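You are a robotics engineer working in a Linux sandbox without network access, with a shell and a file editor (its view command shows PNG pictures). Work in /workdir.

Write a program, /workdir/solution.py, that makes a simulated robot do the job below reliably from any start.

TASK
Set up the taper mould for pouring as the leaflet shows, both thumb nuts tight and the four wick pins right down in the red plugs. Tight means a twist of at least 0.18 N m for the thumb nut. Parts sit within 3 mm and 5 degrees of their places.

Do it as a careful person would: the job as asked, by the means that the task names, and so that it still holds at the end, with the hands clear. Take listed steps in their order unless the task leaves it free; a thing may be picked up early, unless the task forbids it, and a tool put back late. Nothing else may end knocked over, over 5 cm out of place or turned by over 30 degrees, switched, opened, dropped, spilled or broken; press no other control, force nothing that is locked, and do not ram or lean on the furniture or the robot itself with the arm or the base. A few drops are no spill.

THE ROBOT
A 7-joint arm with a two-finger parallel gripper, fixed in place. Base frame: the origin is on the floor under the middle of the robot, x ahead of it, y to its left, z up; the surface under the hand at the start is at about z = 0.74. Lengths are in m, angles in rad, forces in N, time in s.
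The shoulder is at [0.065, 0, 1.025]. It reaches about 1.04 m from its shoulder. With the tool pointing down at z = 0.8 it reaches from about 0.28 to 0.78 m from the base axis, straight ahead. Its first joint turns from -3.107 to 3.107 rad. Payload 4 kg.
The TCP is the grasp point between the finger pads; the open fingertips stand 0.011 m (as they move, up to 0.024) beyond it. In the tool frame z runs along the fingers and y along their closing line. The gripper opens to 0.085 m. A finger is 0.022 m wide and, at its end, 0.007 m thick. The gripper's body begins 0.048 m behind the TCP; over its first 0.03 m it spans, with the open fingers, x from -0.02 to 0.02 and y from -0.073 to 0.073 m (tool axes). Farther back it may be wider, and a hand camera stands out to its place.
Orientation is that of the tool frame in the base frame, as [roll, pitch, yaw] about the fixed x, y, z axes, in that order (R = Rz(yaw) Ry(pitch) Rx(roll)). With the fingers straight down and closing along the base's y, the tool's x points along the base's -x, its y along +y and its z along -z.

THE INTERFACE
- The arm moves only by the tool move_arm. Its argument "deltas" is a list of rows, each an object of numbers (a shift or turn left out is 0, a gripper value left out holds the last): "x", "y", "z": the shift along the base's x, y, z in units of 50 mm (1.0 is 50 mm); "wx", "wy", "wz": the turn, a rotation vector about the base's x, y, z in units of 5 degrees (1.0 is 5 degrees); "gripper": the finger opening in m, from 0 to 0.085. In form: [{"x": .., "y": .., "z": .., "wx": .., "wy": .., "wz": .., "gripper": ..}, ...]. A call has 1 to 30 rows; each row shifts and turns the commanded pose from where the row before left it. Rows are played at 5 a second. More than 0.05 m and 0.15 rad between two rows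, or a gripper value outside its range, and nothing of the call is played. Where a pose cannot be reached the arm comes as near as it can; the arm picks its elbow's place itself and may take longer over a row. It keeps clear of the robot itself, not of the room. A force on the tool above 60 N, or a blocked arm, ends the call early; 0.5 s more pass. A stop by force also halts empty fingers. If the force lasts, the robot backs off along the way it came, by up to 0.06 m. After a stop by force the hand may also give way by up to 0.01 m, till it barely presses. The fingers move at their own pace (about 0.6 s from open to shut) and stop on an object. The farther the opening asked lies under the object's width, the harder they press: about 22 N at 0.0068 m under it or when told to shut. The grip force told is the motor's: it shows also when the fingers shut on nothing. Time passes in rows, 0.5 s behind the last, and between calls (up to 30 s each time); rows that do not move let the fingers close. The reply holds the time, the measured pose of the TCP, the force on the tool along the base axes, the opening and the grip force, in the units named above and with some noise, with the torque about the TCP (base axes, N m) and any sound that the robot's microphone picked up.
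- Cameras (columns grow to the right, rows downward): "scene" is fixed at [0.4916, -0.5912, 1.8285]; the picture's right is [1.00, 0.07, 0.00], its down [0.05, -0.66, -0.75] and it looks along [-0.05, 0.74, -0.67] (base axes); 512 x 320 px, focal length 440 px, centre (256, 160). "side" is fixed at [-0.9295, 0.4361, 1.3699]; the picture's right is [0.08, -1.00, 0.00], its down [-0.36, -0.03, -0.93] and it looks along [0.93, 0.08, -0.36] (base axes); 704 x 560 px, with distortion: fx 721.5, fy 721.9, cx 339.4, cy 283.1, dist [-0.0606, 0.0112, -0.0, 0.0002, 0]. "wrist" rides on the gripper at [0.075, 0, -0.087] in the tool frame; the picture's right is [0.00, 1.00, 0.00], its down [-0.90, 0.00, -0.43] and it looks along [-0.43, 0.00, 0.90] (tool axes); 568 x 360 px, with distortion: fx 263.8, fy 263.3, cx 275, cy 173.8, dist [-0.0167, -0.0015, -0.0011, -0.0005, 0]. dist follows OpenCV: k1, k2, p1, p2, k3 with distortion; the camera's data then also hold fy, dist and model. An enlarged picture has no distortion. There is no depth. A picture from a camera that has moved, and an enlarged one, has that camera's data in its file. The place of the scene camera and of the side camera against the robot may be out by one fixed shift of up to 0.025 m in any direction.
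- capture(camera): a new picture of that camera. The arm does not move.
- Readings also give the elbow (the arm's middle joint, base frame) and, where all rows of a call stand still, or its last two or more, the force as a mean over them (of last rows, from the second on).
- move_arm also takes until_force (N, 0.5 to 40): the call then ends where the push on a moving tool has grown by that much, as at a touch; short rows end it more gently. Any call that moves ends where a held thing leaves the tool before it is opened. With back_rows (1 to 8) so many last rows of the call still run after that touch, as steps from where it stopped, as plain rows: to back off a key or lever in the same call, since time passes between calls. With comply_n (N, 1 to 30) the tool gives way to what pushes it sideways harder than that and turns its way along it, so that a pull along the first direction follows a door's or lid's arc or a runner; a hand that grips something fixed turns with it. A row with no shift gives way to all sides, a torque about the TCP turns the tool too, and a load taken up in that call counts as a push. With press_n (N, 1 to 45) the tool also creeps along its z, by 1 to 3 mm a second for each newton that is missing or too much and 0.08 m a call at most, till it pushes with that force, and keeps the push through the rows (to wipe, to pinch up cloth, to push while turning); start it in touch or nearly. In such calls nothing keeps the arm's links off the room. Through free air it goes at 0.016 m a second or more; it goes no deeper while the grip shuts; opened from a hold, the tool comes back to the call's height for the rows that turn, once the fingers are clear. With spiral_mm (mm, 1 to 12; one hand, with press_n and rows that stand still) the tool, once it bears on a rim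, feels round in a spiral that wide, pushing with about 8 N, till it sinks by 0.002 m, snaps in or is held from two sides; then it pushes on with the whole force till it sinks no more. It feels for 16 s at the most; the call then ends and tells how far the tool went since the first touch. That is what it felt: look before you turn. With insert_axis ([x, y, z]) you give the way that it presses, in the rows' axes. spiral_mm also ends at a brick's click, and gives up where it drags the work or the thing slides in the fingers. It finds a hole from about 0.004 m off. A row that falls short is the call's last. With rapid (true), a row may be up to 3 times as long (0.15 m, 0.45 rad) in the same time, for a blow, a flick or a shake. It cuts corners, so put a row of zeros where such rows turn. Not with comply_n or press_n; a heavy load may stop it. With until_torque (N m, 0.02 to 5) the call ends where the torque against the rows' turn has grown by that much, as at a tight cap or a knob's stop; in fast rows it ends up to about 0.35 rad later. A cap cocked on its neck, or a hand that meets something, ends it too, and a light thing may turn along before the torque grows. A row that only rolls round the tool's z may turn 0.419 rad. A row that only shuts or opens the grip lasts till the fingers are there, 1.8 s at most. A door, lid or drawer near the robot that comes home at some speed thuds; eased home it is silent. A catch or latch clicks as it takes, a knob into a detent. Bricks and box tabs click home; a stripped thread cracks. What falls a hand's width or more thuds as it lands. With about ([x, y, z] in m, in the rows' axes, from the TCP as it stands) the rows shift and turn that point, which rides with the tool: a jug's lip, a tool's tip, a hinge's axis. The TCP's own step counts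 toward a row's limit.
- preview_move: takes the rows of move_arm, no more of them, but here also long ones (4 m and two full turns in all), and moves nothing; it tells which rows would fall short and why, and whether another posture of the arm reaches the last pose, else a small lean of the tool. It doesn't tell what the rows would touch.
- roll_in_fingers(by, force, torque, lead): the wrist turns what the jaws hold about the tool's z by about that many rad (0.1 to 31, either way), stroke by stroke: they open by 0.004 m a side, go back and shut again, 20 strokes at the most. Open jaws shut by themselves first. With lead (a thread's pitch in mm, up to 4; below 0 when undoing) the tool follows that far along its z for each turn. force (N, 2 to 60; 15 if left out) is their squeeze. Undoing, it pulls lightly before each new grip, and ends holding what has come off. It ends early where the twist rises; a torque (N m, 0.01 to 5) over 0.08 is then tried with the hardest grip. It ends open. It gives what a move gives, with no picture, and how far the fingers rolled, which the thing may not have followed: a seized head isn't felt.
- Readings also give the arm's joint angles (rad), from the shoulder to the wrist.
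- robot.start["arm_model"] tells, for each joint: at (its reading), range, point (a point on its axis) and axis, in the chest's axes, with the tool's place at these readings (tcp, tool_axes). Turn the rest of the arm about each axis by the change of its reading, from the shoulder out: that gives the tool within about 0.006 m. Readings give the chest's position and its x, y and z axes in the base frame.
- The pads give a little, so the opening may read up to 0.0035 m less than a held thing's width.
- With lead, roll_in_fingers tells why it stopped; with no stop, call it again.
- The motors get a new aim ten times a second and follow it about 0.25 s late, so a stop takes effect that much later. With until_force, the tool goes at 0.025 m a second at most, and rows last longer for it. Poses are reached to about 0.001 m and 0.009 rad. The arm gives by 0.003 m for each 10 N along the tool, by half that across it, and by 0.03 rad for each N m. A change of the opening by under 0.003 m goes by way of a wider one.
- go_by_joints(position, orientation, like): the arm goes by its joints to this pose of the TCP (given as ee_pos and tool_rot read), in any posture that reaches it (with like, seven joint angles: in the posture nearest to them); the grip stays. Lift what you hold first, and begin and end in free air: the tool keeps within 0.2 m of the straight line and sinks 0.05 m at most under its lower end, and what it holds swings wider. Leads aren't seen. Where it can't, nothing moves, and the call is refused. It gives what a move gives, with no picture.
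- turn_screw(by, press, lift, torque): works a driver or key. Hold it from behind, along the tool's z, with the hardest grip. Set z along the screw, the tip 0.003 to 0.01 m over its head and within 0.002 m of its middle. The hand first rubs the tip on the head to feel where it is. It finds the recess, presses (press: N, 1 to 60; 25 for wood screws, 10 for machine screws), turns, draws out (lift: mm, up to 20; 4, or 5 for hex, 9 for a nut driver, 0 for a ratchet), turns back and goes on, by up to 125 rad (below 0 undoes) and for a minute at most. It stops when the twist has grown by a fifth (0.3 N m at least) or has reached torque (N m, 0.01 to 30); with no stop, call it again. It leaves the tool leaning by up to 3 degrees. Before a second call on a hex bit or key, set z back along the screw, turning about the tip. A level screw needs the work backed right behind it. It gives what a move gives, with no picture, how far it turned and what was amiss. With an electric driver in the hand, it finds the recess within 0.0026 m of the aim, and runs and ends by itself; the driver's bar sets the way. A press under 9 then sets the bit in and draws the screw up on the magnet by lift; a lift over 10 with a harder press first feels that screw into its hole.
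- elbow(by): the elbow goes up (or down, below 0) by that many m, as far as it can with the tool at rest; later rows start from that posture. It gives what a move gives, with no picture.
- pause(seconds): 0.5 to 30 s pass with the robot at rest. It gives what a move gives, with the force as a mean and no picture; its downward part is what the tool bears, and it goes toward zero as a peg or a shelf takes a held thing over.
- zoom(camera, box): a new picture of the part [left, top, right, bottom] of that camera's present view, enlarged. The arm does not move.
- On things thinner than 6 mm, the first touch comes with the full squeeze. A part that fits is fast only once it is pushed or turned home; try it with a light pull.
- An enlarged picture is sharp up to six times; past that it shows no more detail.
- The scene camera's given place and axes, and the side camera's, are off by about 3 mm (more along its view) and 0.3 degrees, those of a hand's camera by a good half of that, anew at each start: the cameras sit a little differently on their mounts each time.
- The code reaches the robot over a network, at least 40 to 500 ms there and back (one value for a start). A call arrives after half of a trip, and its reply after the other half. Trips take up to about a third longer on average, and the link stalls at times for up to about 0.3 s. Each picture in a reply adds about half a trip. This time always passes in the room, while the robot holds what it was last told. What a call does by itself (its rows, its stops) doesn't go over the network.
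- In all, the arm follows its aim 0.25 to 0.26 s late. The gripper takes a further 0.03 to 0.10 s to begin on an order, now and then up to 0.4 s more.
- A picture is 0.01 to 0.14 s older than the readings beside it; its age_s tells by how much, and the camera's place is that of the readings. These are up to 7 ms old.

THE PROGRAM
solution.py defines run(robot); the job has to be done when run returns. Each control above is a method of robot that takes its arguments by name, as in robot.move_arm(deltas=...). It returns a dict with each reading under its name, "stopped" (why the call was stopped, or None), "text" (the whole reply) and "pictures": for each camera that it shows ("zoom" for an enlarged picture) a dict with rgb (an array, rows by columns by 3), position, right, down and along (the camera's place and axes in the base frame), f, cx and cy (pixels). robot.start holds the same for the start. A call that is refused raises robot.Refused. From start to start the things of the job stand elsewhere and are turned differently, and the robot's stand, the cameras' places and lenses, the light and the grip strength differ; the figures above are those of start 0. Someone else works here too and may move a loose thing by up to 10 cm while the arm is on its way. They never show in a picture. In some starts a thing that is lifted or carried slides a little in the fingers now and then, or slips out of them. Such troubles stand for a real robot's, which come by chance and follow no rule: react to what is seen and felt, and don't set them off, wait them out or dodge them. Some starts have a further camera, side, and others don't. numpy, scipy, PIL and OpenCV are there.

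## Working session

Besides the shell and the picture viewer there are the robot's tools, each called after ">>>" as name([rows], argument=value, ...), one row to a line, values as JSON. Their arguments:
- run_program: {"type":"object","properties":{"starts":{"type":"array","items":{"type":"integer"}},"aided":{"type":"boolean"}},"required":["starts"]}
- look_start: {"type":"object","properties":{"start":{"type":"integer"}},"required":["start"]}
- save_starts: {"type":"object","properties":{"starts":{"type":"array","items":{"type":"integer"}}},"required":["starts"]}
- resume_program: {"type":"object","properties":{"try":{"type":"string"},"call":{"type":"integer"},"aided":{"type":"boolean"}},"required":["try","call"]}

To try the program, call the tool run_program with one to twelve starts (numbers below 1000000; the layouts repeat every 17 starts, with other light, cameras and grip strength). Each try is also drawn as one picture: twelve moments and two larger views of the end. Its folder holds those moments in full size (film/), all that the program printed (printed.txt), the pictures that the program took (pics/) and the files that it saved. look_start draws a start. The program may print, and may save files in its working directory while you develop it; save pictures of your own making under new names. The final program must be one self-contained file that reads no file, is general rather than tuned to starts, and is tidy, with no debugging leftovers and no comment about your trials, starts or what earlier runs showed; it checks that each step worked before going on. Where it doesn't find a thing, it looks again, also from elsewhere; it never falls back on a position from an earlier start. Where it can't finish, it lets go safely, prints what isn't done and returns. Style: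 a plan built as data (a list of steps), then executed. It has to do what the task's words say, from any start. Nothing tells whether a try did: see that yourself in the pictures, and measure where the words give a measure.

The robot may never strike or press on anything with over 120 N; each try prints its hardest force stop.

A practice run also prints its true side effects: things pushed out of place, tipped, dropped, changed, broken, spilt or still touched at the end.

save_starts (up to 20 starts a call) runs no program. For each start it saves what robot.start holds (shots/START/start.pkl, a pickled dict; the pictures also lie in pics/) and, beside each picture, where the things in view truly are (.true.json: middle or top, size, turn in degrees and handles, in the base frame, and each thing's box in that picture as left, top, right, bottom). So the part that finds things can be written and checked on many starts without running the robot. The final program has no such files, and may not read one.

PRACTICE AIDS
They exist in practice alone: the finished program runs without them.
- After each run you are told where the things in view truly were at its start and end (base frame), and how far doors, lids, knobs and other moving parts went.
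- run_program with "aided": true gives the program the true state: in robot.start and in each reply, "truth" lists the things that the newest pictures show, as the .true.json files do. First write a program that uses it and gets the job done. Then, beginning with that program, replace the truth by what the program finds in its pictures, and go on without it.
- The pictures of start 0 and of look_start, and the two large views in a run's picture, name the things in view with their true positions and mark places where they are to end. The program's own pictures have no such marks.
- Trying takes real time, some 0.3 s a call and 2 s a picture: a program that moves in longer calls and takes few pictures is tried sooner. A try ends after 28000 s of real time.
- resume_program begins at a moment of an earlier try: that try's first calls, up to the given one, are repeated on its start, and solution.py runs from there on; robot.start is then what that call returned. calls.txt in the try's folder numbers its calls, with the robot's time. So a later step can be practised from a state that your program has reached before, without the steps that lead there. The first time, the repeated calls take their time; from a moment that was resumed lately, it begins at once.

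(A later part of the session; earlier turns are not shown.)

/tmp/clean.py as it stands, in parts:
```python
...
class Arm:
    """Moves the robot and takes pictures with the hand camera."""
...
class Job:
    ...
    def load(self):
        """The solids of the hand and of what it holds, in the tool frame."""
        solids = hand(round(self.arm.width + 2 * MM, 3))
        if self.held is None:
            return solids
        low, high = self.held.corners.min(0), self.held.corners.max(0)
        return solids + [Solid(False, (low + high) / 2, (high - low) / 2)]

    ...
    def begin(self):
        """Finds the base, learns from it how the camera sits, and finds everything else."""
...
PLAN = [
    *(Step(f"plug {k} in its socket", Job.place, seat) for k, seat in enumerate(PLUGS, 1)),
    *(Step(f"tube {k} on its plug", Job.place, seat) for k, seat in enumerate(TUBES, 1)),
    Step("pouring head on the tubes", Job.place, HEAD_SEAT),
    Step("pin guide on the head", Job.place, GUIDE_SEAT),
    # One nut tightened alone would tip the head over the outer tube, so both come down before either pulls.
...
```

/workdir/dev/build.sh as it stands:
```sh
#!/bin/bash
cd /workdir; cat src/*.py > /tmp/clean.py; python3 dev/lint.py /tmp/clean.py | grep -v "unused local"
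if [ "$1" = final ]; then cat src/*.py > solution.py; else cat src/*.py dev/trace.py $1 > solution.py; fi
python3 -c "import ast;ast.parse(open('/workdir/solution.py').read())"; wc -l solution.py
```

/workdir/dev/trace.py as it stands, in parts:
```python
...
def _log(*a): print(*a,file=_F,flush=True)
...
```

>>> run_program(starts=[164,165,166,167,168,169,170,171,172,173,174,175])

```text
start 164: the program ran to its end; ended at 153 s after 140 calls; force stops 0; side effects: none; picture: runs/030_start164/film.png
truly, at the start (base frame, m): mould base middle [0.217, 0.504, 0.817], turned 44.0 degrees; tip plug middle [0.031, 0.807, 0.752], turned 116.0 degrees; tip plug middle [-0.087, 0.674, 0.752], turned 77.0 degrees; tip plug middle [0.054, 0.586, 0.752], turned -28.0 degrees; tip plug middle [0.111, 0.557, 0.752], turned -168.0 degrees; mould tube middle [0.235, 0.634, 0.785], turned 91.0 degrees; mould tube middle [0.058, 0.689, 0.785], turned -156.0 degrees; mould tube middle [0.397, 0.507, 0.785], turned -14.0 degrees; mould tube middle [-0.024, 0.757, 0.785], turned -27.0 degrees; pouring head middle [0.172, 0.801, 0.752], turned -43.0 degrees; pin guide middle [0.568, 0.402, 0.756], turned -45.0 degrees; wick pin middle [0.452, 0.4, 0.812], turned -44.0 degrees; wick pin middle [0.487, 0.365, 0.812], turned -44.0 degrees; wick pin middle [0.521, 0.33, 0.812], turned -44.0 degrees; wick pin middle [0.556, 0.295, 0.812], turned -44.0 degrees; thumb nut middle [0.315, 0.365, 0.747], turned -17.0 degrees
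truly, at the end (base frame, m): mould base middle [0.217, 0.504, 0.817], turned 44.0 degrees; tip plug middle [0.031, 0.807, 0.752], turned 116.0 degrees; tip plug middle [-0.087, 0.674, 0.752], turned 77.0 degrees; tip plug middle [0.054, 0.586, 0.752], turned -28.0 degrees; tip plug middle [0.111, 0.557, 0.752], turned -168.0 degrees; mould tube middle [0.235, 0.634, 0.785], turned 91.0 degrees; mould tube middle [0.058, 0.689, 0.785], turned -156.0 degrees; mould tube middle [0.397, 0.507, 0.785], turned -14.0 degrees; mould tube middle [-0.024, 0.757, 0.785], turned -27.0 degrees; pouring head middle [0.172, 0.801, 0.752], turned -43.0 degrees; pin guide middle [0.568, 0.402, 0.756], turned -45.0 degrees; wick pin middle [0.452, 0.4, 0.812], turned -44.0 degrees; wick pin middle [0.487, 0.365, 0.812], turned -44.0 degrees; wick pin middle [0.521, 0.33, 0.812], turned -44.0 degrees; wick pin middle [0.556, 0.295, 0.812], turned -44.0 degrees; thumb nut middle [0.315, 0.365, 0.747], turned -17.0 degrees
plug 1 in its socket: the arm did not get there
plug 1 in its socket: the arm did not get there
plug 1 in its socket: the arm did not get there
plug 1 in its socket: the arm did not get there
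plug 1 in its socket: the arm did not get there
plug 1 in its socket: the arm did not get there
plug 1 in its socket: the arm did not get there
plug 1 in its socket: the arm did not get there
plug 1 in its socket: the arm did not get there
plug 1 in its socket: the arm did not get there
plug 1 in its socket: the arm did not get there
plug 1 in its socket: the arm did not get there
plug 1 in its socket: the arm did not get there
plug 1 in its socket: the arm did not get there
plug 1 in its socket: the arm did not get there
plug 1 in its socket: the arm did not get there
plug 1 in its socket: the arm did not get there
plug 1 in its socket: the arm did not get there
plug 1 in its socket: the arm did not get there
Stopping: too much has gone wrong
While leaving: the arm did not get there
Not done: plug 1 in its socket
Not done: plug 2 in its socket
Not done: plug 3 in its socket
Not done: plug 4 in its socket
Not done: tube 1 on its plug
Not done: tube 2 on its plug
Not done: tube 3 on its plug
Not done: tube 4 on its plug
Not done: pouring head on the tubes
Not done: pin guide on the head
Not done: thumb nut 1 on its stud
Not done: thumb nut 1 run down
Not done: thumb nut 2 on its stud
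Not done: thumb nut 2 snug
Not done: thumb nut 1 snug
Not done: thumb nut 2 tight
Not done: thumb nut 1 tight
Not done: thumb nut 2 still tight
Not done: wick pin 1 through the guide
Not done: wick pin 1 right down in its plug
Not done: wick pin 2 through the guide
Not done: wick pin 2 right down in its plug
Not done: wick pin 3 through the guide
Not done: wick pin 3 right down in its plug
Not done: wick pin 4 through the guide
Not done: wick pin 4 right down in its plug
Not done: the whole mould looked over

start 165: the program ran to its end; ended at 1522 s after 569 calls; force stops 0; side effects: none; picture: runs/030_start165/film.png
truly, at the start (base frame, m): mould base middle [0.511, 0.103, 0.817], turned -91.0 degrees; tip plug middle [0.41, 0.482, 0.752], turned 80.0 degrees; tip plug middle [0.37, 0.306, 0.752], turned -31.0 degrees; tip plug middle [0.477, 0.373, 0.752], turned 171.0 degrees; tip plug middle [0.486, 0.318, 0.752], turned -79.0 degrees; mould tube middle [0.562, 0.541, 0.785], turned -28.0 degrees; mould tube middle [0.345, 0.199, 0.785], turned -12.0 degrees; mould tube middle [0.425, 0.101, 0.785], turned -102.0 degrees; mould tube middle [0.373, 0.134, 0.785], turned -113.0 degrees; pouring head middle [0.717, 0.469, 0.752], turned -138.0 degrees; pin guide middle [0.651, -0.205, 0.756], turned -90.0 degrees; wick pin middle [0.556, -0.082, 0.812], turned -88.0 degrees; wick pin middle [0.558, -0.131, 0.812], turned -88.0 degrees; wick pin middle [0.558, -0.18, 0.812], turned -88.0 degrees; wick pin middle [0.56, -0.23, 0.812], turned -88.0 degrees; thumb nut middle [0.436, -0.073, 0.747], turned 153.0 degrees
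truly, at the end (base frame, m): mould base middle [0.511, 0.103, 0.817], turned -91.0 degrees; tip plug middle [0.512, 0.171, 0.764], turned 76.0 degrees; tip plug middle [0.511, 0.08, 0.764], turned -52.0 degrees; tip plug middle [0.511, 0.125, 0.764], turned 161.0 degrees; tip plug middle [0.51, 0.033, 0.764], turned -70.0 degrees; mould tube middle [0.512, 0.171, 0.811], turned -22.0 degrees; mould tube middle [0.509, 0.033, 0.811], turned 12.0 degrees; mould tube middle [0.511, 0.08, 0.811], turned -98.0 degrees; mould tube middle [0.511, 0.126, 0.811], turned -68.0 degrees; pouring head middle [0.511, 0.103, 0.862], turned -91.0 degrees; pin guide middle [0.511, 0.103, 0.878], turned 89.0 degrees; wick pin middle [0.511, 0.08, 0.832], turned -89.0 degrees; wick pin middle [0.51, 0.034, 0.832], turned -82.0 degrees; wick pin middle [0.512, 0.172, 0.832], turned -58.0 degrees; wick pin middle [0.511, 0.126, 0.832], turned -45.0 degrees; thumb nut middle [0.509, -0.012, 0.889], turned 26.0 degrees

start 166: the program ran to its end; ended at 1838 s after 649 calls; force stops 0; side effects: none; picture: runs/030_start166/film.png
truly, at the start (base frame, m): mould base middle [0.401, -0.054, 0.817], turned 82.0 degrees; tip plug middle [0.324, 0.414, 0.752], turned -42.0 degrees; tip plug middle [0.474, 0.249, 0.752], turned 115.0 degrees; tip plug middle [0.418, 0.213, 0.752], turned 94.0 degrees; tip plug middle [0.492, 0.096, 0.752], turned -164.0 degrees; mould tube middle [0.52, 0.012, 0.785], turned 166.0 degrees; mould tube middle [0.308, 0.198, 0.785], turned -22.0 degrees; mould tube middle [0.575, -0.084, 0.785], turned -168.0 degrees; mould tube middle [0.63, -0.064, 0.785], turned 168.0 degrees; pouring head middle [0.634, 0.184, 0.752],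 turned 88.0 degrees; pin guide middle [0.651, -0.305, 0.756], turned -90.0 degrees; wick pin middle [0.567, -0.175, 0.812], turned -97.0 degrees; wick pin middle [0.562, -0.224, 0.812], turned -97.0 degrees; wick pin middle [0.554, -0.272, 0.812], turned -97.0 degrees; wick pin middle [0.548, -0.322, 0.812], turned -97.0 degrees; thumb nut middle [0.485, -0.265, 0.747], turned -105.0 degrees
truly, at the end (base frame, m): mould base middle [0.401, -0.054, 0.817], turned 82.0 degrees; tip plug middle [0.398, -0.077, 0.764], turned -110.0 degrees; tip plug middle [0.404, -0.031, 0.764], turned -44.0 degrees; tip plug middle [0.392, -0.122, 0.764], turned 12.0 degrees; tip plug middle [0.411, 0.015, 0.764], turned -178.0 degrees; mould tube middle [0.411, 0.015, 0.811], turned -170.0 degrees; mould tube middle [0.392, -0.122, 0.811], turned -134.0 degrees; mould tube middle [0.404, -0.03, 0.811], turned -109.0 degrees; mould tube middle [0.398, -0.076, 0.811], turned 176.0 degrees; pouring head middle [0.401, -0.054, 0.862], turned -98.0 degrees; pin guide middle [0.4, -0.054, 0.878], turned -98.0 degrees; wick pin middle [0.398, -0.077, 0.832], turned -89.0 degrees; wick pin middle [0.41, 0.014, 0.832], turned -72.0 degrees; wick pin middle [0.392, -0.122, 0.832], turned -84.0 degrees; wick pin middle [0.404, -0.032, 0.832], turned -72.0 degrees; thumb nut middle [0.386, -0.168, 0.889], turned -94.0 degrees
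plug 2 in its socket: the plug has left the fingers
pin guide on the head: the guide has left the fingers

start 167: the program ran to its end; ended at 2362 s after 931 calls; force stops 0; side effects: none; picture: runs/030_start167/film.png
truly, at the start (base frame, m): mould base middle [0.32, 0.371, 0.817], turned -136.0 degrees; tip plug middle [0.051, 0.829, 0.752], turned -7.0 degrees; tip plug middle [0.05, 0.623, 0.752], turned -66.0 degrees; tip plug middle [0.124, 0.549, 0.752], turned 77.0 degrees; tip plug middle [0.218, 0.527, 0.752], turned -131.0 degrees; mould tube middle [0.016, 0.582, 0.785], turned -48.0 degrees; mould tube middle [0.319, 0.568, 0.785], turned 56.0 degrees; mould tube middle [0.151, 0.738, 0.795], turned -156.0 degrees; mould tube middle [0.104, 0.656, 0.785], turned 122.0 degrees; pouring head middle [0.207, 0.766, 0.752], turned -43.0 degrees; pin guide middle [0.657, 0.317, 0.756], turned -46.0 degrees; wick pin middle [0.514, 0.335, 0.812], turned -46.0 degrees; wick pin middle [0.548, 0.299, 0.812], turned -46.0 degrees; wick pin middle [0.58, 0.263, 0.812], turned -46.0 degrees; wick pin middle [0.615, 0.227, 0.812], turned -46.0 degrees; thumb nut middle [0.427, 0.207, 0.747], turned -72.0 degrees
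truly, at the end (base frame, m): mould base middle [0.32, 0.37, 0.817], turned -136.0 degrees; tip plug middle [0.27, 0.323, 0.764], turned 173.0 degrees; tip plug middle [0.304, 0.354, 0.764], turned -74.0 degrees; tip plug middle [0.336, 0.387, 0.764], turned 95.0 degrees; tip plug middle [0.369, 0.419, 0.764], turned 15.0 degrees; mould tube middle [0.304, 0.354, 0.811], turned -69.0 degrees; mould tube middle [0.369, 0.419, 0.811], turned 67.0 degrees; mould tube middle [0.27, 0.323, 0.811], turned 177.0 degrees; mould tube middle [0.336, 0.387, 0.811], turned 107.0 degrees; pouring head middle [0.32, 0.371, 0.862], turned -136.0 degrees; pin guide middle [0.32, 0.371, 0.878], turned 44.0 degrees; wick pin middle [0.27, 0.323, 0.832], turned -3.0 degrees; wick pin middle [0.336, 0.388, 0.832], turned 2.0 degrees; wick pin middle [0.369, 0.419, 0.832], turned -17.0 degrees; wick pin middle [0.303, 0.355, 0.832], turned -17.0 degrees; thumb nut middle [0.237, 0.29, 0.889], turned -125.0 degrees
plug 1 in its socket: the plug has left the fingers
plug 4 in its socket: the plug has left the fingers
tube 1 on its plug: the tube has left the fingers
pouring head on the tubes: the head has left the fingers
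pin guide on the head: the guide has left the fingers

start 168: the program ran to its end; ended at 1713 s after 662 calls; force stops 0; side effects: none; picture: runs/030_start168/film.png
truly, at the start (base frame, m): mould base middle [0.425, 0.063, 0.817], turned 21.0 degrees; tip plug middle [0.325, 0.433, 0.752], turned -18.0 degrees; tip plug middle [0.328, 0.333, 0.752], turned -26.0 degrees; tip plug middle [0.514, 0.264, 0.752], turned 8.0 degrees; tip plug middle [0.366, 0.205, 0.752], turned -147.0 degrees; mould tube middle [0.556, 0.46, 0.785], turned -62.0 degrees; mould tube middle [0.652, 0.1, 0.785], turned 94.0 degrees; mould tube middle [0.55, 0.185, 0.753], turned -83.0 degrees; mould tube middle [0.611, 0.002, 0.785], turned -71.0 degrees; pouring head middle [0.725, 0.483, 0.752], turned 65.0 degrees; pin guide middle [0.641, -0.213, 0.756], turned -93.0 degrees; wick pin middle [0.532, -0.147, 0.812], turned -87.0 degrees; wick pin middle [0.535, -0.197, 0.812], turned -87.0 degrees; wick pin middle [0.535, -0.246, 0.812], turned -87.0 degrees; wick pin middle [0.538, -0.296, 0.812], turned -87.0 degrees; thumb nut middle [0.355, -0.072, 0.747], turned -56.0 degrees
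truly, at the end (base frame, m): mould base middle [0.425, 0.063, 0.817], turned 21.0 degrees; tip plug middle [0.403, 0.054, 0.764], turned -81.0 degrees; tip plug middle [0.36, 0.038, 0.764], turned -91.0 degrees; tip plug middle [0.446, 0.071, 0.764], turned -30.0 degrees; tip plug middle [0.489, 0.088, 0.764], turned 178.0 degrees; mould tube middle [0.403, 0.054, 0.811], turned -86.0 degrees; mould tube middle [0.446, 0.071, 0.811], turned 65.0 degrees; mould tube middle [0.489, 0.089, 0.811], turned 145.0 degrees; mould tube middle [0.36, 0.038, 0.811], turned -72.0 degrees; pouring head middle [0.424, 0.063, 0.862], turned 21.0 degrees; pin guide middle [0.425, 0.063, 0.878], turned 21.0 degrees; wick pin middle [0.403, 0.055, 0.832], turned -43.0 degrees; wick pin middle [0.446, 0.071, 0.832], turned -21.0 degrees; wick pin middle [0.36, 0.039, 0.832], turned -59.0 degrees; wick pin middle [0.49, 0.088, 0.832], turned -43.0 degrees; thumb nut middle [0.532, 0.104, 0.888], turned -128.0 degrees
tube 4 on its plug: the tube has left the fingers

start 169: the program ran to its end; ended at 1815 s after 663 calls; force stops 0; side effects: none; picture: runs/030_start169/film.png
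truly, at the start (base frame, m): mould base middle [0.476, 0.126, 0.817], turned -2.0 degrees; tip plug middle [0.434, 0.527, 0.752], turned -38.0 degrees; tip plug middle [0.37, 0.406, 0.752], turned 28.0 degrees; tip plug middle [0.509, 0.215, 0.752], turned -65.0 degrees; tip plug middle [0.406, 0.211, 0.752], turned -58.0 degrees; mould tube middle [0.362, 0.304, 0.785], turned 154.0 degrees; mould tube middle [0.342, 0.486, 0.785], turned -75.0 degrees; mould tube middle [0.467, 0.458, 0.785], turned -109.0 degrees; mould tube middle [0.727, 0.402, 0.785], turned 136.0 degrees; pouring head middle [0.638, 0.395, 0.752], turned -88.0 degrees; pin guide middle [0.652, -0.203, 0.756], turned -93.0 degrees; wick pin middle [0.562, -0.071, 0.812], turned -92.0 degrees; wick pin middle [0.56, -0.121, 0.812], turned -92.0 degrees; wick pin middle [0.557, -0.169, 0.812], turned -92.0 degrees; wick pin middle [0.555, -0.22, 0.812], turned -92.0 degrees; thumb nut middle [0.577, -0.006, 0.747], turned 154.0 degrees
truly, at the end (base frame, m): mould base middle [0.475, 0.127, 0.817], turned -2.0 degrees; tip plug middle [0.498, 0.126, 0.764], turned -72.0 degrees; tip plug middle [0.406, 0.129, 0.764], turned 83.0 degrees; tip plug middle [0.452, 0.127, 0.764], turned -54.0 degrees; tip plug middle [0.544, 0.125, 0.764], turned -76.0 degrees; mould tube middle [0.406, 0.129, 0.811], turned 99.0 degrees; mould tube middle [0.452, 0.127, 0.811], turned -127.0 degrees; mould tube middle [0.498, 0.126, 0.811], turned -152.0 degrees; mould tube middle [0.544, 0.125, 0.811], turned 108.0 degrees; pouring head middle [0.476, 0.127, 0.862], turned -2.0 degrees; pin guide middle [0.475, 0.127, 0.878], turned -2.0 degrees; wick pin middle [0.544, 0.125, 0.832], turned -62.0 degrees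; wick pin middle [0.406, 0.129, 0.832], turned -64.0 degrees; wick pin middle [0.498, 0.127, 0.832], turned -68.0 degrees; wick pin middle [0.452, 0.128, 0.832], turned -65.0 degrees; thumb nut middle [0.59, 0.123, 0.888], turned -47.0 degrees
pouring head on the tubes: the head is not as it was seen

start 170: the program ran to its end; ended at 1608 s after 577 calls; force stops 0; side effects: none; picture: runs/030_start170/film.png
truly, at the start (base frame, m): mould base middle [0.357, 0.356, 0.817], turned -153.0 degrees; tip plug middle [0.009, 0.647, 0.752], turned -180.0 degrees; tip plug middle [0.129, 0.548, 0.752], turned -19.0 degrees; tip plug middle [0.306, 0.462, 0.752], turned 130.0 degrees; tip plug middle [0.144, 0.383, 0.752], turned 47.0 degrees; mould tube middle [0.105, 0.61, 0.785], turned 169.0 degrees; mould tube middle [0.273, 0.606, 0.795], turned -19.0 degrees; mould tube middle [0.013, 0.492, 0.785], turned 99.0 degrees; mould tube middle [0.354, 0.572, 0.785], turned -52.0 degrees; pouring head middle [0.265, 0.803, 0.752], turned 116.0 degrees; pin guide middle [0.7, 0.291, 0.756], turned -45.0 degrees; wick pin middle [0.605, 0.262, 0.812], turned -48.0 degrees; wick pin middle [0.638, 0.225, 0.812], turned -48.0 degrees; wick pin middle [0.669, 0.188, 0.812], turned -48.0 degrees; wick pin middle [0.703, 0.151, 0.812], turned -48.0 degrees; thumb nut middle [0.541, 0.347, 0.747], turned 99.0 degrees
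truly, at the end (base frame, m): mould base middle [0.357, 0.356, 0.817], turned -153.0 degrees; tip plug middle [0.419, 0.388, 0.764], turned 168.0 degrees; tip plug middle [0.295, 0.325, 0.764], turned -27.0 degrees; tip plug middle [0.336, 0.346, 0.764], turned 137.0 degrees; tip plug middle [0.377, 0.367, 0.764], turned 44.0 degrees; mould tube middle [0.377, 0.366, 0.811], turned 132.0 degrees; mould tube middle [0.295, 0.325, 0.811], turned -15.0 degrees; mould tube middle [0.419, 0.388, 0.811], turned 22.0 degrees; mould tube middle [0.336, 0.346, 0.811], turned -67.0 degrees; pouring head middle [0.357, 0.357, 0.862], turned 27.0 degrees; pin guide middle [0.357, 0.357, 0.878], turned 27.0 degrees; wick pin middle [0.336, 0.347, 0.832], turned -37.0 degrees; wick pin middle [0.418, 0.388, 0.832], turned -36.0 degrees; wick pin middle [0.295, 0.326, 0.832], turned -13.0 degrees; wick pin middle [0.377, 0.367, 0.832], turned -15.0 degrees; thumb nut middle [0.254, 0.304, 0.889], turned 61.0 degrees

start 171: the program ran to its end; ended at 1519 s after 588 calls; force stops 0; side effects: none; picture: runs/030_start171/film.png
truly, at the start (base frame, m): mould base middle [0.495, 0.015, 0.817], turned 180.0 degrees; tip plug middle [0.465, 0.445, 0.752], turned -38.0 degrees; tip plug middle [0.542, 0.44, 0.752], turned -108.0 degrees; tip plug middle [0.521, 0.257, 0.752], turned -74.0 degrees; tip plug middle [0.406, 0.255, 0.752], turned 139.0 degrees; mould tube middle [0.609, 0.505, 0.785], turned -147.0 degrees; mould tube middle [0.474, 0.141, 0.785], turned -114.0 degrees; mould tube middle [0.643, 0.119, 0.785], turned -77.0 degrees; mould tube middle [0.649, 0.564, 0.785], turned 7.0 degrees; pouring head middle [0.768, 0.486, 0.752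], turned 116.0 degrees; pin guide middle [0.693, -0.192, 0.756], turned -88.0 degrees; wick pin middle [0.592, -0.102, 0.812], turned -85.0 degrees; wick pin middle [0.596, -0.152, 0.812], turned -85.0 degrees; wick pin middle [0.598, -0.201, 0.812], turned -85.0 degrees; wick pin middle [0.602, -0.251, 0.812], turned -85.0 degrees; thumb nut middle [0.451, -0.118, 0.747], turned -122.0 degrees
truly, at the end (base frame, m): mould base middle [0.495, 0.015, 0.817], turned 180.0 degrees; tip plug middle [0.472, 0.015, 0.764], turned -63.0 degrees; tip plug middle [0.564, 0.015, 0.764], turned -73.0 degrees; tip plug middle [0.427, 0.016, 0.764], turned -27.0 degrees; tip plug middle [0.518, 0.015, 0.764], turned 168.0 degrees; mould tube middle [0.563, 0.016, 0.811], turned -173.0 degrees; mould tube middle [0.472, 0.015, 0.811], turned -135.0 degrees; mould tube middle [0.519, 0.015, 0.811], turned -107.0 degrees; mould tube middle [0.427, 0.015, 0.811], turned -26.0 degrees; pouring head middle [0.495, 0.016, 0.862], turned 0.0 degrees; pin guide middle [0.496, 0.016, 0.878], turned 0.0 degrees; wick pin middle [0.564, 0.016, 0.832], turned -44.0 degrees; wick pin middle [0.473, 0.016, 0.832], turned -55.0 degrees; wick pin middle [0.519, 0.016, 0.832], turned -63.0 degrees; wick pin middle [0.426, 0.016, 0.832], turned -57.0 degrees; thumb nut middle [0.38, 0.016, 0.889], turned -132.0 degrees

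start 172: the program ran to its end; ended at 1410 s after 548 calls; force stops 0; side effects: none; picture: runs/030_start172/film.png
truly, at the start (base frame, m): mould base middle [0.571, 0.151, 0.817], turned -104.0 degrees; tip plug middle [0.418, 0.489, 0.752], turned 166.0 degrees; tip plug middle [0.371, 0.435, 0.752], turned 149.0 degrees; tip plug middle [0.434, 0.359, 0.752], turned -54.0 degrees; tip plug middle [0.342, 0.234, 0.752], turned -37.0 degrees; mould tube middle [0.335, 0.374, 0.785], turned 28.0 degrees; mould tube middle [0.557, 0.34, 0.795], turned -83.0 degrees; mould tube middle [0.631, 0.48, 0.785], turned -124.0 degrees; mould tube middle [0.452, 0.125, 0.785], turned -14.0 degrees; pouring head middle [0.592, 0.6, 0.752], turned 175.0 degrees; pin guide middle [0.647, -0.152, 0.756], turned -90.0 degrees; wick pin middle [0.544, -0.066, 0.812], turned -83.0 degrees; wick pin middle [0.55, -0.116, 0.812], turned -83.0 degrees; wick pin middle [0.554, -0.165, 0.812], turned -83.0 degrees; wick pin middle [0.56, -0.214, 0.812], turned -83.0 degrees; thumb nut middle [0.479, -0.019, 0.747], turned -98.0 degrees
truly, at the end (base frame, m): mould base middle [0.571, 0.152, 0.817], turned -104.0 degrees; tip plug middle [0.587, 0.219, 0.764], turned 160.0 degrees; tip plug middle [0.576, 0.174, 0.764], turned 132.0 degrees; tip plug middle [0.555, 0.084, 0.764], turned -41.0 degrees; tip plug middle [0.566, 0.129, 0.764], turned -23.0 degrees; mould tube middle [0.555, 0.085, 0.811], turned -19.0 degrees; mould tube middle [0.566, 0.129, 0.811], turned -119.0 degrees; mould tube middle [0.586, 0.219, 0.811], turned -111.0 degrees; mould tube middle [0.576, 0.174, 0.811], turned 13.0 degrees; pouring head middle [0.57, 0.152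, 0.862], turned -104.0 degrees; pin guide middle [0.571, 0.152, 0.878], turned 76.0 degrees; wick pin middle [0.576, 0.174, 0.832], turned -101.0 degrees; wick pin middle [0.587, 0.219, 0.832], turned -76.0 degrees; wick pin middle [0.554, 0.085, 0.832], turned -61.0 degrees; wick pin middle [0.565, 0.129, 0.832], turned -76.0 degrees; thumb nut middle [0.544, 0.04, 0.889], turned -105.0 degrees

start 173: the program ran to its end; ended at 1754 s after 671 calls; force stops 0; side effects: none; picture: runs/030_start173/film.png
truly, at the start (base frame, m): mould base middle [0.427, 0.026, 0.817], turned -172.0 degrees; tip plug middle [0.551, 0.556, 0.752], turned -168.0 degrees; tip plug middle [0.475, 0.398, 0.752], turned -141.0 degrees; tip plug middle [0.495, 0.318, 0.752], turned -91.0 degrees; tip plug middle [0.514, 0.166, 0.752], turned -65.0 degrees; mould tube middle [0.445, 0.14, 0.785], turned -109.0 degrees; mould tube middle [0.604, 0.574, 0.785], turned -20.0 degrees; mould tube middle [0.41, 0.351, 0.785], turned 37.0 degrees; mould tube middle [0.639, 0.009, 0.785], turned 91.0 degrees; pouring head middle [0.624, 0.382, 0.752], turned -93.0 degrees; pin guide middle [0.632, -0.174, 0.756], turned -83.0 degrees; wick pin middle [0.532, -0.139, 0.812], turned -91.0 degrees; wick pin middle [0.531, -0.189, 0.812], turned -91.0 degrees; wick pin middle [0.528, -0.237, 0.812], turned -91.0 degrees; wick pin middle [0.527, -0.287, 0.812], turned -91.0 degrees; thumb nut middle [0.493, -0.07, 0.747], turned -79.0 degrees
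truly, at the end (base frame, m): mould base middle [0.427, 0.025, 0.817], turned -172.0 degrees; tip plug middle [0.496, 0.035, 0.764], turned 113.0 degrees; tip plug middle [0.45, 0.029, 0.764], turned 144.0 degrees; tip plug middle [0.359, 0.016, 0.764], turned -136.0 degrees; tip plug middle [0.405, 0.022, 0.764], turned -72.0 degrees; mould tube middle [0.45, 0.029, 0.811], turned -135.0 degrees; mould tube middle [0.496, 0.036, 0.811], turned -78.0 degrees; mould tube middle [0.359, 0.016, 0.811], turned 56.0 degrees; mould tube middle [0.405, 0.022, 0.811], turned 78.0 degrees; pouring head middle [0.427, 0.026, 0.862], turned -172.0 degrees; pin guide middle [0.427, 0.026, 0.878], turned 8.0 degrees; wick pin middle [0.496, 0.035, 0.832], turned 0.0 degrees; wick pin middle [0.359, 0.016, 0.832], turned -54.0 degrees; wick pin middle [0.45, 0.029, 0.832], turned -101.0 degrees; wick pin middle [0.405, 0.023, 0.832], turned -51.0 degrees; thumb nut middle [0.313, 0.009, 0.889], turned -87.0 degrees
plug 2 in its socket: the plug is not as it was seen
tube 4 on its plug: the tube has left the fingers

start 174: the program ran to its end; ended at 1608 s after 550 calls; force stops 0; side effects: none; picture: runs/030_start174/film.png
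truly, at the start (base frame, m): mould base middle [0.407, 0.377, 0.817], turned 45.0 degrees; tip plug middle [0.096, 0.661, 0.752], turned 165.0 degrees; tip plug middle [0.097, 0.488, 0.752], turned -137.0 degrees; tip plug middle [0.182, 0.446, 0.752], turned 121.0 degrees; tip plug middle [0.235, 0.511, 0.752], turned 109.0 degrees; mould tube middle [0.335, 0.566, 0.785], turned 119.0 degrees; mould tube middle [0.384, 0.487, 0.785], turned -136.0 degrees; mould tube middle [0.131, 0.83, 0.785], turned -108.0 degrees; mould tube middle [0.237, 0.598, 0.785], turned 24.0 degrees; pouring head middle [0.288, 0.741, 0.752], turned -42.0 degrees; pin guide middle [0.711, 0.351, 0.756], turned -45.0 degrees; wick pin middle [0.565, 0.37, 0.812], turned -45.0 degrees; wick pin middle [0.6, 0.335, 0.812], turned -45.0 degrees; wick pin middle [0.633, 0.299, 0.812], turned -45.0 degrees; wick pin middle [0.669, 0.264, 0.812], turned -45.0 degrees; thumb nut middle [0.45, 0.26, 0.747], turned 18.0 degrees
truly, at the end (base frame, m): mould base middle [0.407, 0.377, 0.817], turned 45.0 degrees; tip plug middle [0.391, 0.361, 0.764], turned 119.0 degrees; tip plug middle [0.456, 0.426, 0.764], turned -137.0 degrees; tip plug middle [0.358, 0.328, 0.764], turned 125.0 degrees; tip plug middle [0.423, 0.393, 0.764], turned 118.0 degrees; mould tube middle [0.424, 0.392, 0.811], turned 93.0 degrees; mould tube middle [0.391, 0.361, 0.811], turned -152.0 degrees; mould tube middle [0.456, 0.426, 0.811], turned -144.0 degrees; mould tube middle [0.358, 0.328, 0.811], turned -2.0 degrees; pouring head middle [0.407, 0.377, 0.862], turned 45.0 degrees; pin guide middle [0.407, 0.377, 0.878], turned 45.0 degrees; wick pin middle [0.456, 0.426, 0.832], turned -17.0 degrees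; wick pin middle [0.39, 0.361, 0.832], turned 10.0 degrees; wick pin middle [0.423, 0.393, 0.832], turned -6.0 degrees; wick pin middle [0.357, 0.329, 0.832], turned -1.0 degrees; thumb nut middle [0.325, 0.296, 0.889], turned -35.0 degrees

start 175: the program ran to its end; ended at 1662 s after 593 calls; force stops 0; side effects: none; picture: runs/030_start175/film.png
truly, at the start (base frame, m): mould base middle [0.492, 0.159, 0.817], turned 25.0 degrees; tip plug middle [0.578, 0.549, 0.752], turned -8.0 degrees; tip plug middle [0.399, 0.386, 0.752], turned -100.0 degrees; tip plug middle [0.463, 0.429, 0.752], turned -110.0 degrees; tip plug middle [0.479, 0.347, 0.752], turned -8.0 degrees; mould tube middle [0.343, 0.404, 0.785], turned 53.0 degrees; mould tube middle [0.437, 0.548, 0.785], turned 124.0 degrees; mould tube middle [0.556, 0.488, 0.795], turned 68.0 degrees; mould tube middle [0.609, 0.431, 0.775], turned 29.0 degrees; pouring head middle [0.638, 0.445, 0.752], turned -88.0 degrees; pin guide middle [0.651, -0.155, 0.756], turned -90.0 degrees; wick pin middle [0.565, -0.059, 0.812], turned -96.0 degrees; wick pin middle [0.56, -0.109, 0.812], turned -96.0 degrees; wick pin middle [0.553, -0.157, 0.812], turned -96.0 degrees; wick pin middle [0.548, -0.207, 0.812], turned -96.0 degrees; thumb nut middle [0.349, 0.016, 0.747], turned -93.0 degrees
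truly, at the end (base frame, m): mould base middle [0.492, 0.159, 0.817], turned 25.0 degrees; tip plug middle [0.554, 0.188, 0.764], turned -58.0 degrees; tip plug middle [0.429, 0.129, 0.764], turned -136.0 degrees; tip plug middle [0.512, 0.168, 0.764], turned -154.0 degrees; tip plug middle [0.471, 0.149, 0.764], turned -10.0 degrees; mould tube middle [0.429, 0.128, 0.811], turned 47.0 degrees; mould tube middle [0.512, 0.168, 0.811], turned 87.0 degrees; mould tube middle [0.47, 0.149, 0.811], turned 49.0 degrees; mould tube middle [0.553, 0.188, 0.811], turned -82.0 degrees; pouring head middle [0.492, 0.159, 0.862], turned -155.0 degrees; pin guide middle [0.491, 0.159, 0.878], turned 25.0 degrees; wick pin middle [0.47, 0.149, 0.832], turned -39.0 degrees; wick pin middle [0.554, 0.189, 0.832], turned -39.0 degrees; wick pin middle [0.429, 0.13, 0.832], turned -56.0 degrees; wick pin middle [0.512, 0.169, 0.832], turned -20.0 degrees; thumb nut middle [0.596, 0.208, 0.888], turned 179.0 degrees
```

View /workdir/runs/030_start164/film.png

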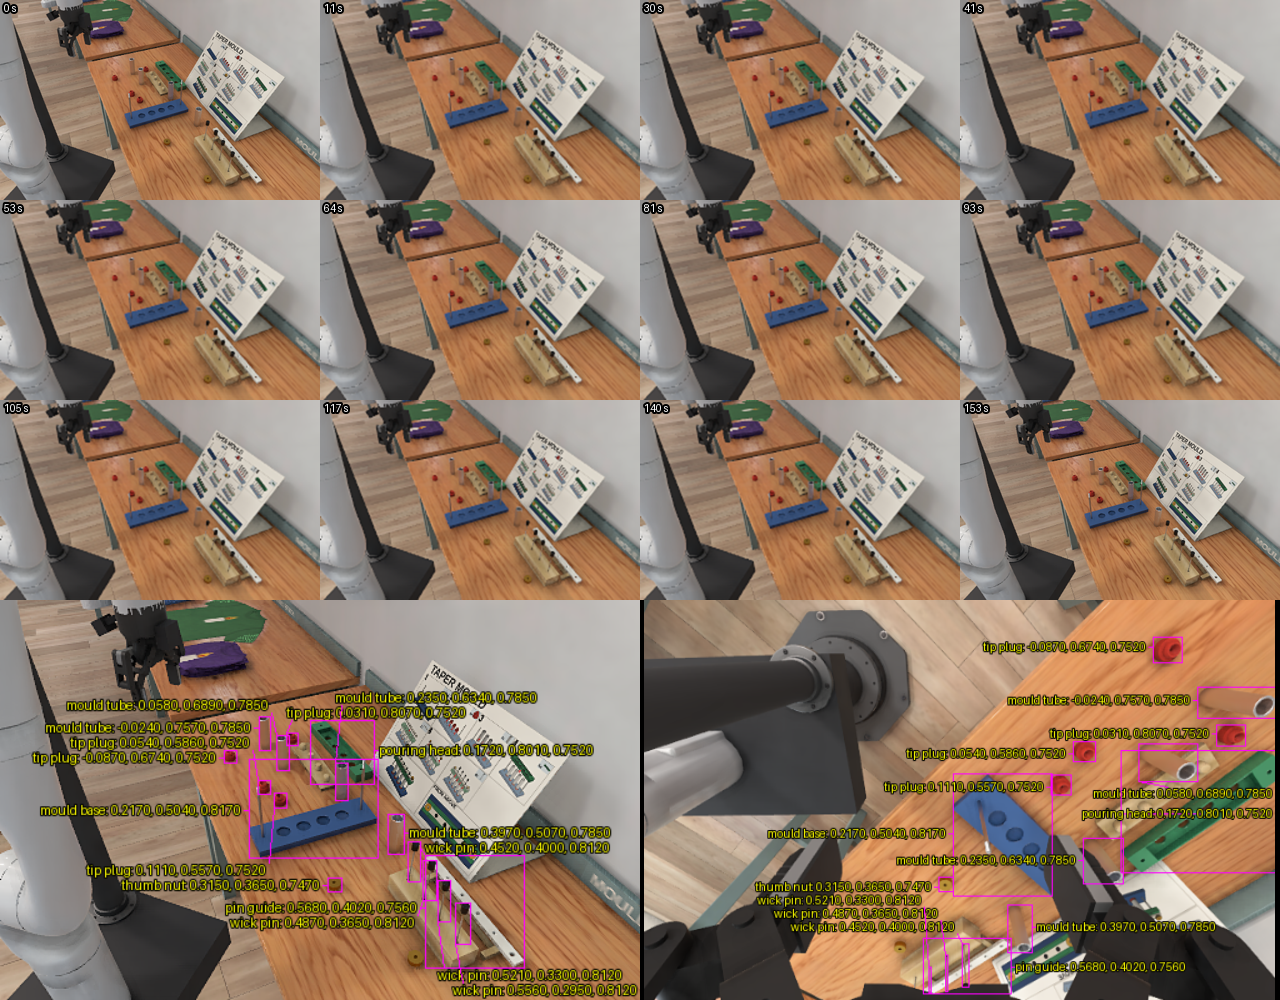

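```bash
cd /workdir && head -50 runs/030_start164/calls.txt | tr '\n' ';'; ls runs/030_start164 runs/030_start164/pics
```

```text
1 1.0 s move_arm;2 2.5 s move_arm;3 3.7 s move_arm;4 4.9 s move_arm;5 7.4 s move_arm;6 8.6 s move_arm;7 10.2 s move_arm;8 11.4 s move_arm;9 12.5 s move_arm;10 15.0 s move_arm;11 16.2 s move_arm;12 17.8 s move_arm;13 19.0 s move_arm;14 20.1 s move_arm;15 22.7 s move_arm;16 23.8 s move_arm;17 25.4 s move_arm;18 26.6 s move_arm;19 27.8 s move_arm;20 30.3 s move_arm;21 31.4 s move_arm;22 33.0 s move_arm;23 34.2 s move_arm;24 35.4 s move_arm;25 37.9 s move_arm;26 39.1 s move_arm;27 40.7 s move_arm;28 41.9 s move_arm;29 43.1 s move_arm;30 45.6 s move_arm;31 46.8 s move_arm;32 48.4 s move_arm;33 49.5 s move_arm;34 50.7 s move_arm;35 53.2 s move_arm;36 54.4 s move_arm;37 56.0 s move_arm;38 57.2 s move_arm;39 58.4 s move_arm;40 60.9 s move_arm;41 62.0 s move_arm;42 63.6 s move_arm;43 64.8 s move_arm;44 66.0 s move_arm;45 68.5 s move_arm;46 69.7 s move_arm;47 71.2 s move_arm;48 72.4 s move_arm;49 73.6 s move_arm;50 76.1 s move_arm;runs/030_start164:
calls.txt
film
film.png
pics
printed.txt
solution.py

runs/030_start164/pics:
000_scene.json
000_scene.png
000_side.json
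000_side.png
000_wrist.json
000_wrist.png
```

>>> save_starts(starts=[164])

```text
shots/164: start.pkl, pics/000_scene.true.json, pics/000_wrist.true.json, pics/000_side.true.json
```

```bash
cd /workdir && python3 - <<'E'
import pickle
s=pickle.load(open('shots/164/start.pkl','rb'))
print(s['text'][:1200]); print({k:v for k,v in s.items() if k not in('pictures','text','truth','arm_model')})
for k,p in s['pictures'].items(): print(k,p['position'])
print(s['arm_model'])
E
cat > dev/exp4.py <<'E'

# ---- experiment ----
_nt=Arm.note
def _note(a,r,aim=None):
    _log('      joints',np.array(r['joint angles'])*10,'elbow',r.get('elbow'),'aim',None if aim is None else aim[:3,3]*1e3, r['stopped'], '|', r['text'][:400].replace('\n',' / ')); return _nt(a,r,aim)
Arm.note=_note
def work(j,done):
    try: j.begin()
    except Setback as e: print(e)
    done.update(PLAN); raise TimeoutError
E
dev/build.sh dev/exp4.py
```

```text
clock: 0.0
ee_pos: [-0.0102, 0.3763, 1.0875]
tool_rot: [3.141, 0.0, -3.142]
wrist_force: [0.0, -0.5, 0.2]
moment: [0.02, -0.01, 0.0]
gripper_width: 0.0852
grip_force: 0.1
joint angles: [1.646, 0.175, -0.129, 1.532, 0.023, 1.435, 1.367]
elbow: [0.0589, 0.0738, 1.437]
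chest position: [0.0002, -0.0003, 1.0249]
chest axes: [[1.0, 0.0002, 0.0], [-0.0002, 1.0, 0.0], [0.0, 0.0, 1.0]]
{'stopped': None, 'clock': 0.0, 'ee_pos': [-0.0102, 0.3763, 1.0875], 'tool_rot': [3.141, 0.0, -3.142], 'wrist_force': [0.0, -0.5, 0.2], 'moment': [0.02, -0.01, 0.0], 'gripper_width': 0.0852, 'grip_force': 0.1, 'joint angles': [1.646, 0.175, -0.129, 1.532, 0.023, 1.435, 1.367], 'elbow': [0.0589, 0.0738, 1.437], 'chest position': [0.0002, -0.0003, 1.0249], 'chest axes': [[1.0, 0.0002, 0.0], [-0.0002, 1.0, 0.0], [0.0, 0.0, 1.0]]}
scene [ 0.5279 -0.2449  1.4978]
wrist [-0.0856  0.376   1.174 ]
side [-0.6264  0.821   1.1458]
{'at': [1.64619, 0.17453, -0.12898, 1.5331, 0.02251, 1.43518, 1.36572], 'range': [[-3.05433, 3.05433], [-2.19911, 2.19911], [-3.05433, 3.05433], [0.03491, 2.53073], [-3.05433, 3.05433], [-2.04204, 2.04204], [-3.05433, 3.05433]], 'point': [[0.06, 0.0, -0.1284], [0.0654, 0.0004, 0.0], [0.069, 0.0373, 0.2072], [0.06, 0.0725, 0.4145], [0.0116, 0.2734, 0.3865], [-0.01, 0.3761, 0.3722], [-0.0101, 0.3761, 0.2048]], 'axis': [[0.0, 0.0, 1.0], [-0.9972, -0.0752, 0.0], [0.0131, -0.1731, -0.9848], [-0.9794, -0.2009, 0.0223], [0.2021, -0.97, 0.1349], [-0.979, -0.2039, 0.0], [0.0001, -0.0003, 1.0]], 'slides': [False, False, False, False, False, False, False], 'tcp': [-0.0101, 0.3761, 0.0627], 'tool_axes': [[-1.0, -0.0003, 0.0001], [-0.0003, 1.0, 0.0003], [-0.0001, 0.0003, -1.0]]}
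2214 solution.py
```

>>> run_program(starts=[164], aided=true)

```text
start 164: the program ran to its end; ended at 8 s after 7 calls; force stops 0; side effects: none; picture: runs/032_start164/film.png
truly, at the start (base frame, m): mould base middle [0.217, 0.504, 0.817], turned 44.0 degrees; tip plug middle [0.031, 0.807, 0.752], turned 116.0 degrees; tip plug middle [-0.087, 0.674, 0.752], turned 77.0 degrees; tip plug middle [0.054, 0.586, 0.752], turned -28.0 degrees; tip plug middle [0.111, 0.557, 0.752], turned -168.0 degrees; mould tube middle [0.235, 0.634, 0.785], turned 91.0 degrees; mould tube middle [0.058, 0.689, 0.785], turned -156.0 degrees; mould tube middle [0.397, 0.507, 0.785], turned -14.0 degrees; mould tube middle [-0.024, 0.757, 0.785], turned -27.0 degrees; pouring head middle [0.172, 0.801, 0.752], turned -43.0 degrees; pin guide middle [0.568, 0.402, 0.756], turned -45.0 degrees; wick pin middle [0.452, 0.4, 0.812], turned -44.0 degrees; wick pin middle [0.487, 0.365, 0.812], turned -44.0 degrees; wick pin middle [0.521, 0.33, 0.812], turned -44.0 degrees; wick pin middle [0.556, 0.295, 0.812], turned -44.0 degrees; thumb nut middle [0.315, 0.365, 0.747], turned -17.0 degrees
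truly, at the end (base frame, m): mould base middle [0.217, 0.504, 0.817], turned 44.0 degrees; tip plug middle [0.031, 0.807, 0.752], turned 116.0 degrees; tip plug middle [-0.087, 0.674, 0.752], turned 77.0 degrees; tip plug middle [0.054, 0.586, 0.752], turned -28.0 degrees; tip plug middle [0.111, 0.557, 0.752], turned -168.0 degrees; mould tube middle [0.235, 0.634, 0.785], turned 91.0 degrees; mould tube middle [0.058, 0.689, 0.785], turned -156.0 degrees; mould tube middle [0.397, 0.507, 0.785], turned -14.0 degrees; mould tube middle [-0.024, 0.757, 0.785], turned -27.0 degrees; pouring head middle [0.172, 0.801, 0.752], turned -43.0 degrees; pin guide middle [0.568, 0.402, 0.756], turned -45.0 degrees; wick pin middle [0.452, 0.4, 0.812], turned -44.0 degrees; wick pin middle [0.487, 0.365, 0.812], turned -44.0 degrees; wick pin middle [0.521, 0.33, 0.812], turned -44.0 degrees; wick pin middle [0.556, 0.295, 0.812], turned -44.0 degrees; thumb nut middle [0.315, 0.365, 0.747], turned -17.0 degrees
the arm did not get there
TIME CAP
calls 5 real 5 cpu 1
```

```bash
cd /workdir && cut -c1-700 runs/031_start164/trace.txt | head -50
```

```text
cut: runs/031_start164/trace.txt: No such file or directory
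```

```bash
cd /workdir && dev/build.sh final; sed -e 's/| clock.*//' runs/032_start164/trace.txt | cut -c1-600 | head -50
```

```text
2101 solution.py
      joints [16.5  1.8 -1.3 15.3  0.2 14.4 13.7] elbow [0.0589, 0.0738, 1.437] aim None None 
> begin
   #1 t1 move[3]  p [  -9.9  376.0 1096.6] F [-0.4  1.3 -0.2] w85.2 j2 0.2 j3 -0.1 j7 1.4 
      joints [16.4  1.7 -1.3 15.1  0.2 14.6 13.7] elbow [0.06, 0.0696, 1.4414] aim [ -10.2  376.3 1140.0] None 
> find_base
   #2 t2 move[30]  p [ -11.3  376.8 1096.3] F [ 0.1  0.4 -0.5] w85.2 j2 0.2 j3 -0.1 j7 1.4 
      joints [16.5  1.8 -1.3 15.0  0.2 14.6 13.5] elbow [0.0609, 0.072, 1.4363] aim [-217.7  419.4 1139.3] None 
   #3 t4 move[7] {'until_force': 20} p [ -11.2  376.8 1096.4] F [ 0.4  0.3  0.1] w85.2 j2 0.2 j3 -0.1 j7 1.4 
      joints [16.5  1.8 -1.3 15.0  0.2 14.6 13.5] elbow [0.0609, 0.072, 1.4363] aim [ -11.3  376.8 1176.3] None 
   #4 t5 move[2]  p [ -11.2  376.8 1096.4] F [ 0.7 -0.2 -0.3] w85.2 j2 0.2 j3 -0.1 j7 1.4 
      joints [16.5  1.8 -1.3 15.0  0.2 14.6 13.5] elbow [0.0609, 0.072, 1.4363] aim [ -11.2  376.8 1114.0] None 
   REFUSED go_by_joints it found no way there; nothing moved
   REFUSED go_by_joints it found no way there; nothing moved
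   #5 t7 move[30]  p [ -11.2  376.8 1096.4] F [-0.1  0.0 -0.4] w85.2 j2 0.2 j3 -0.1 j7 1.4 
      joints [16.5  1.8 -1.3 15.0  0.2 14.6 13.5] elbow [0.0609, 0.072, 1.4363] aim [-217.7  419.4 1139.3] None 
!! Setback the arm did not get there
```

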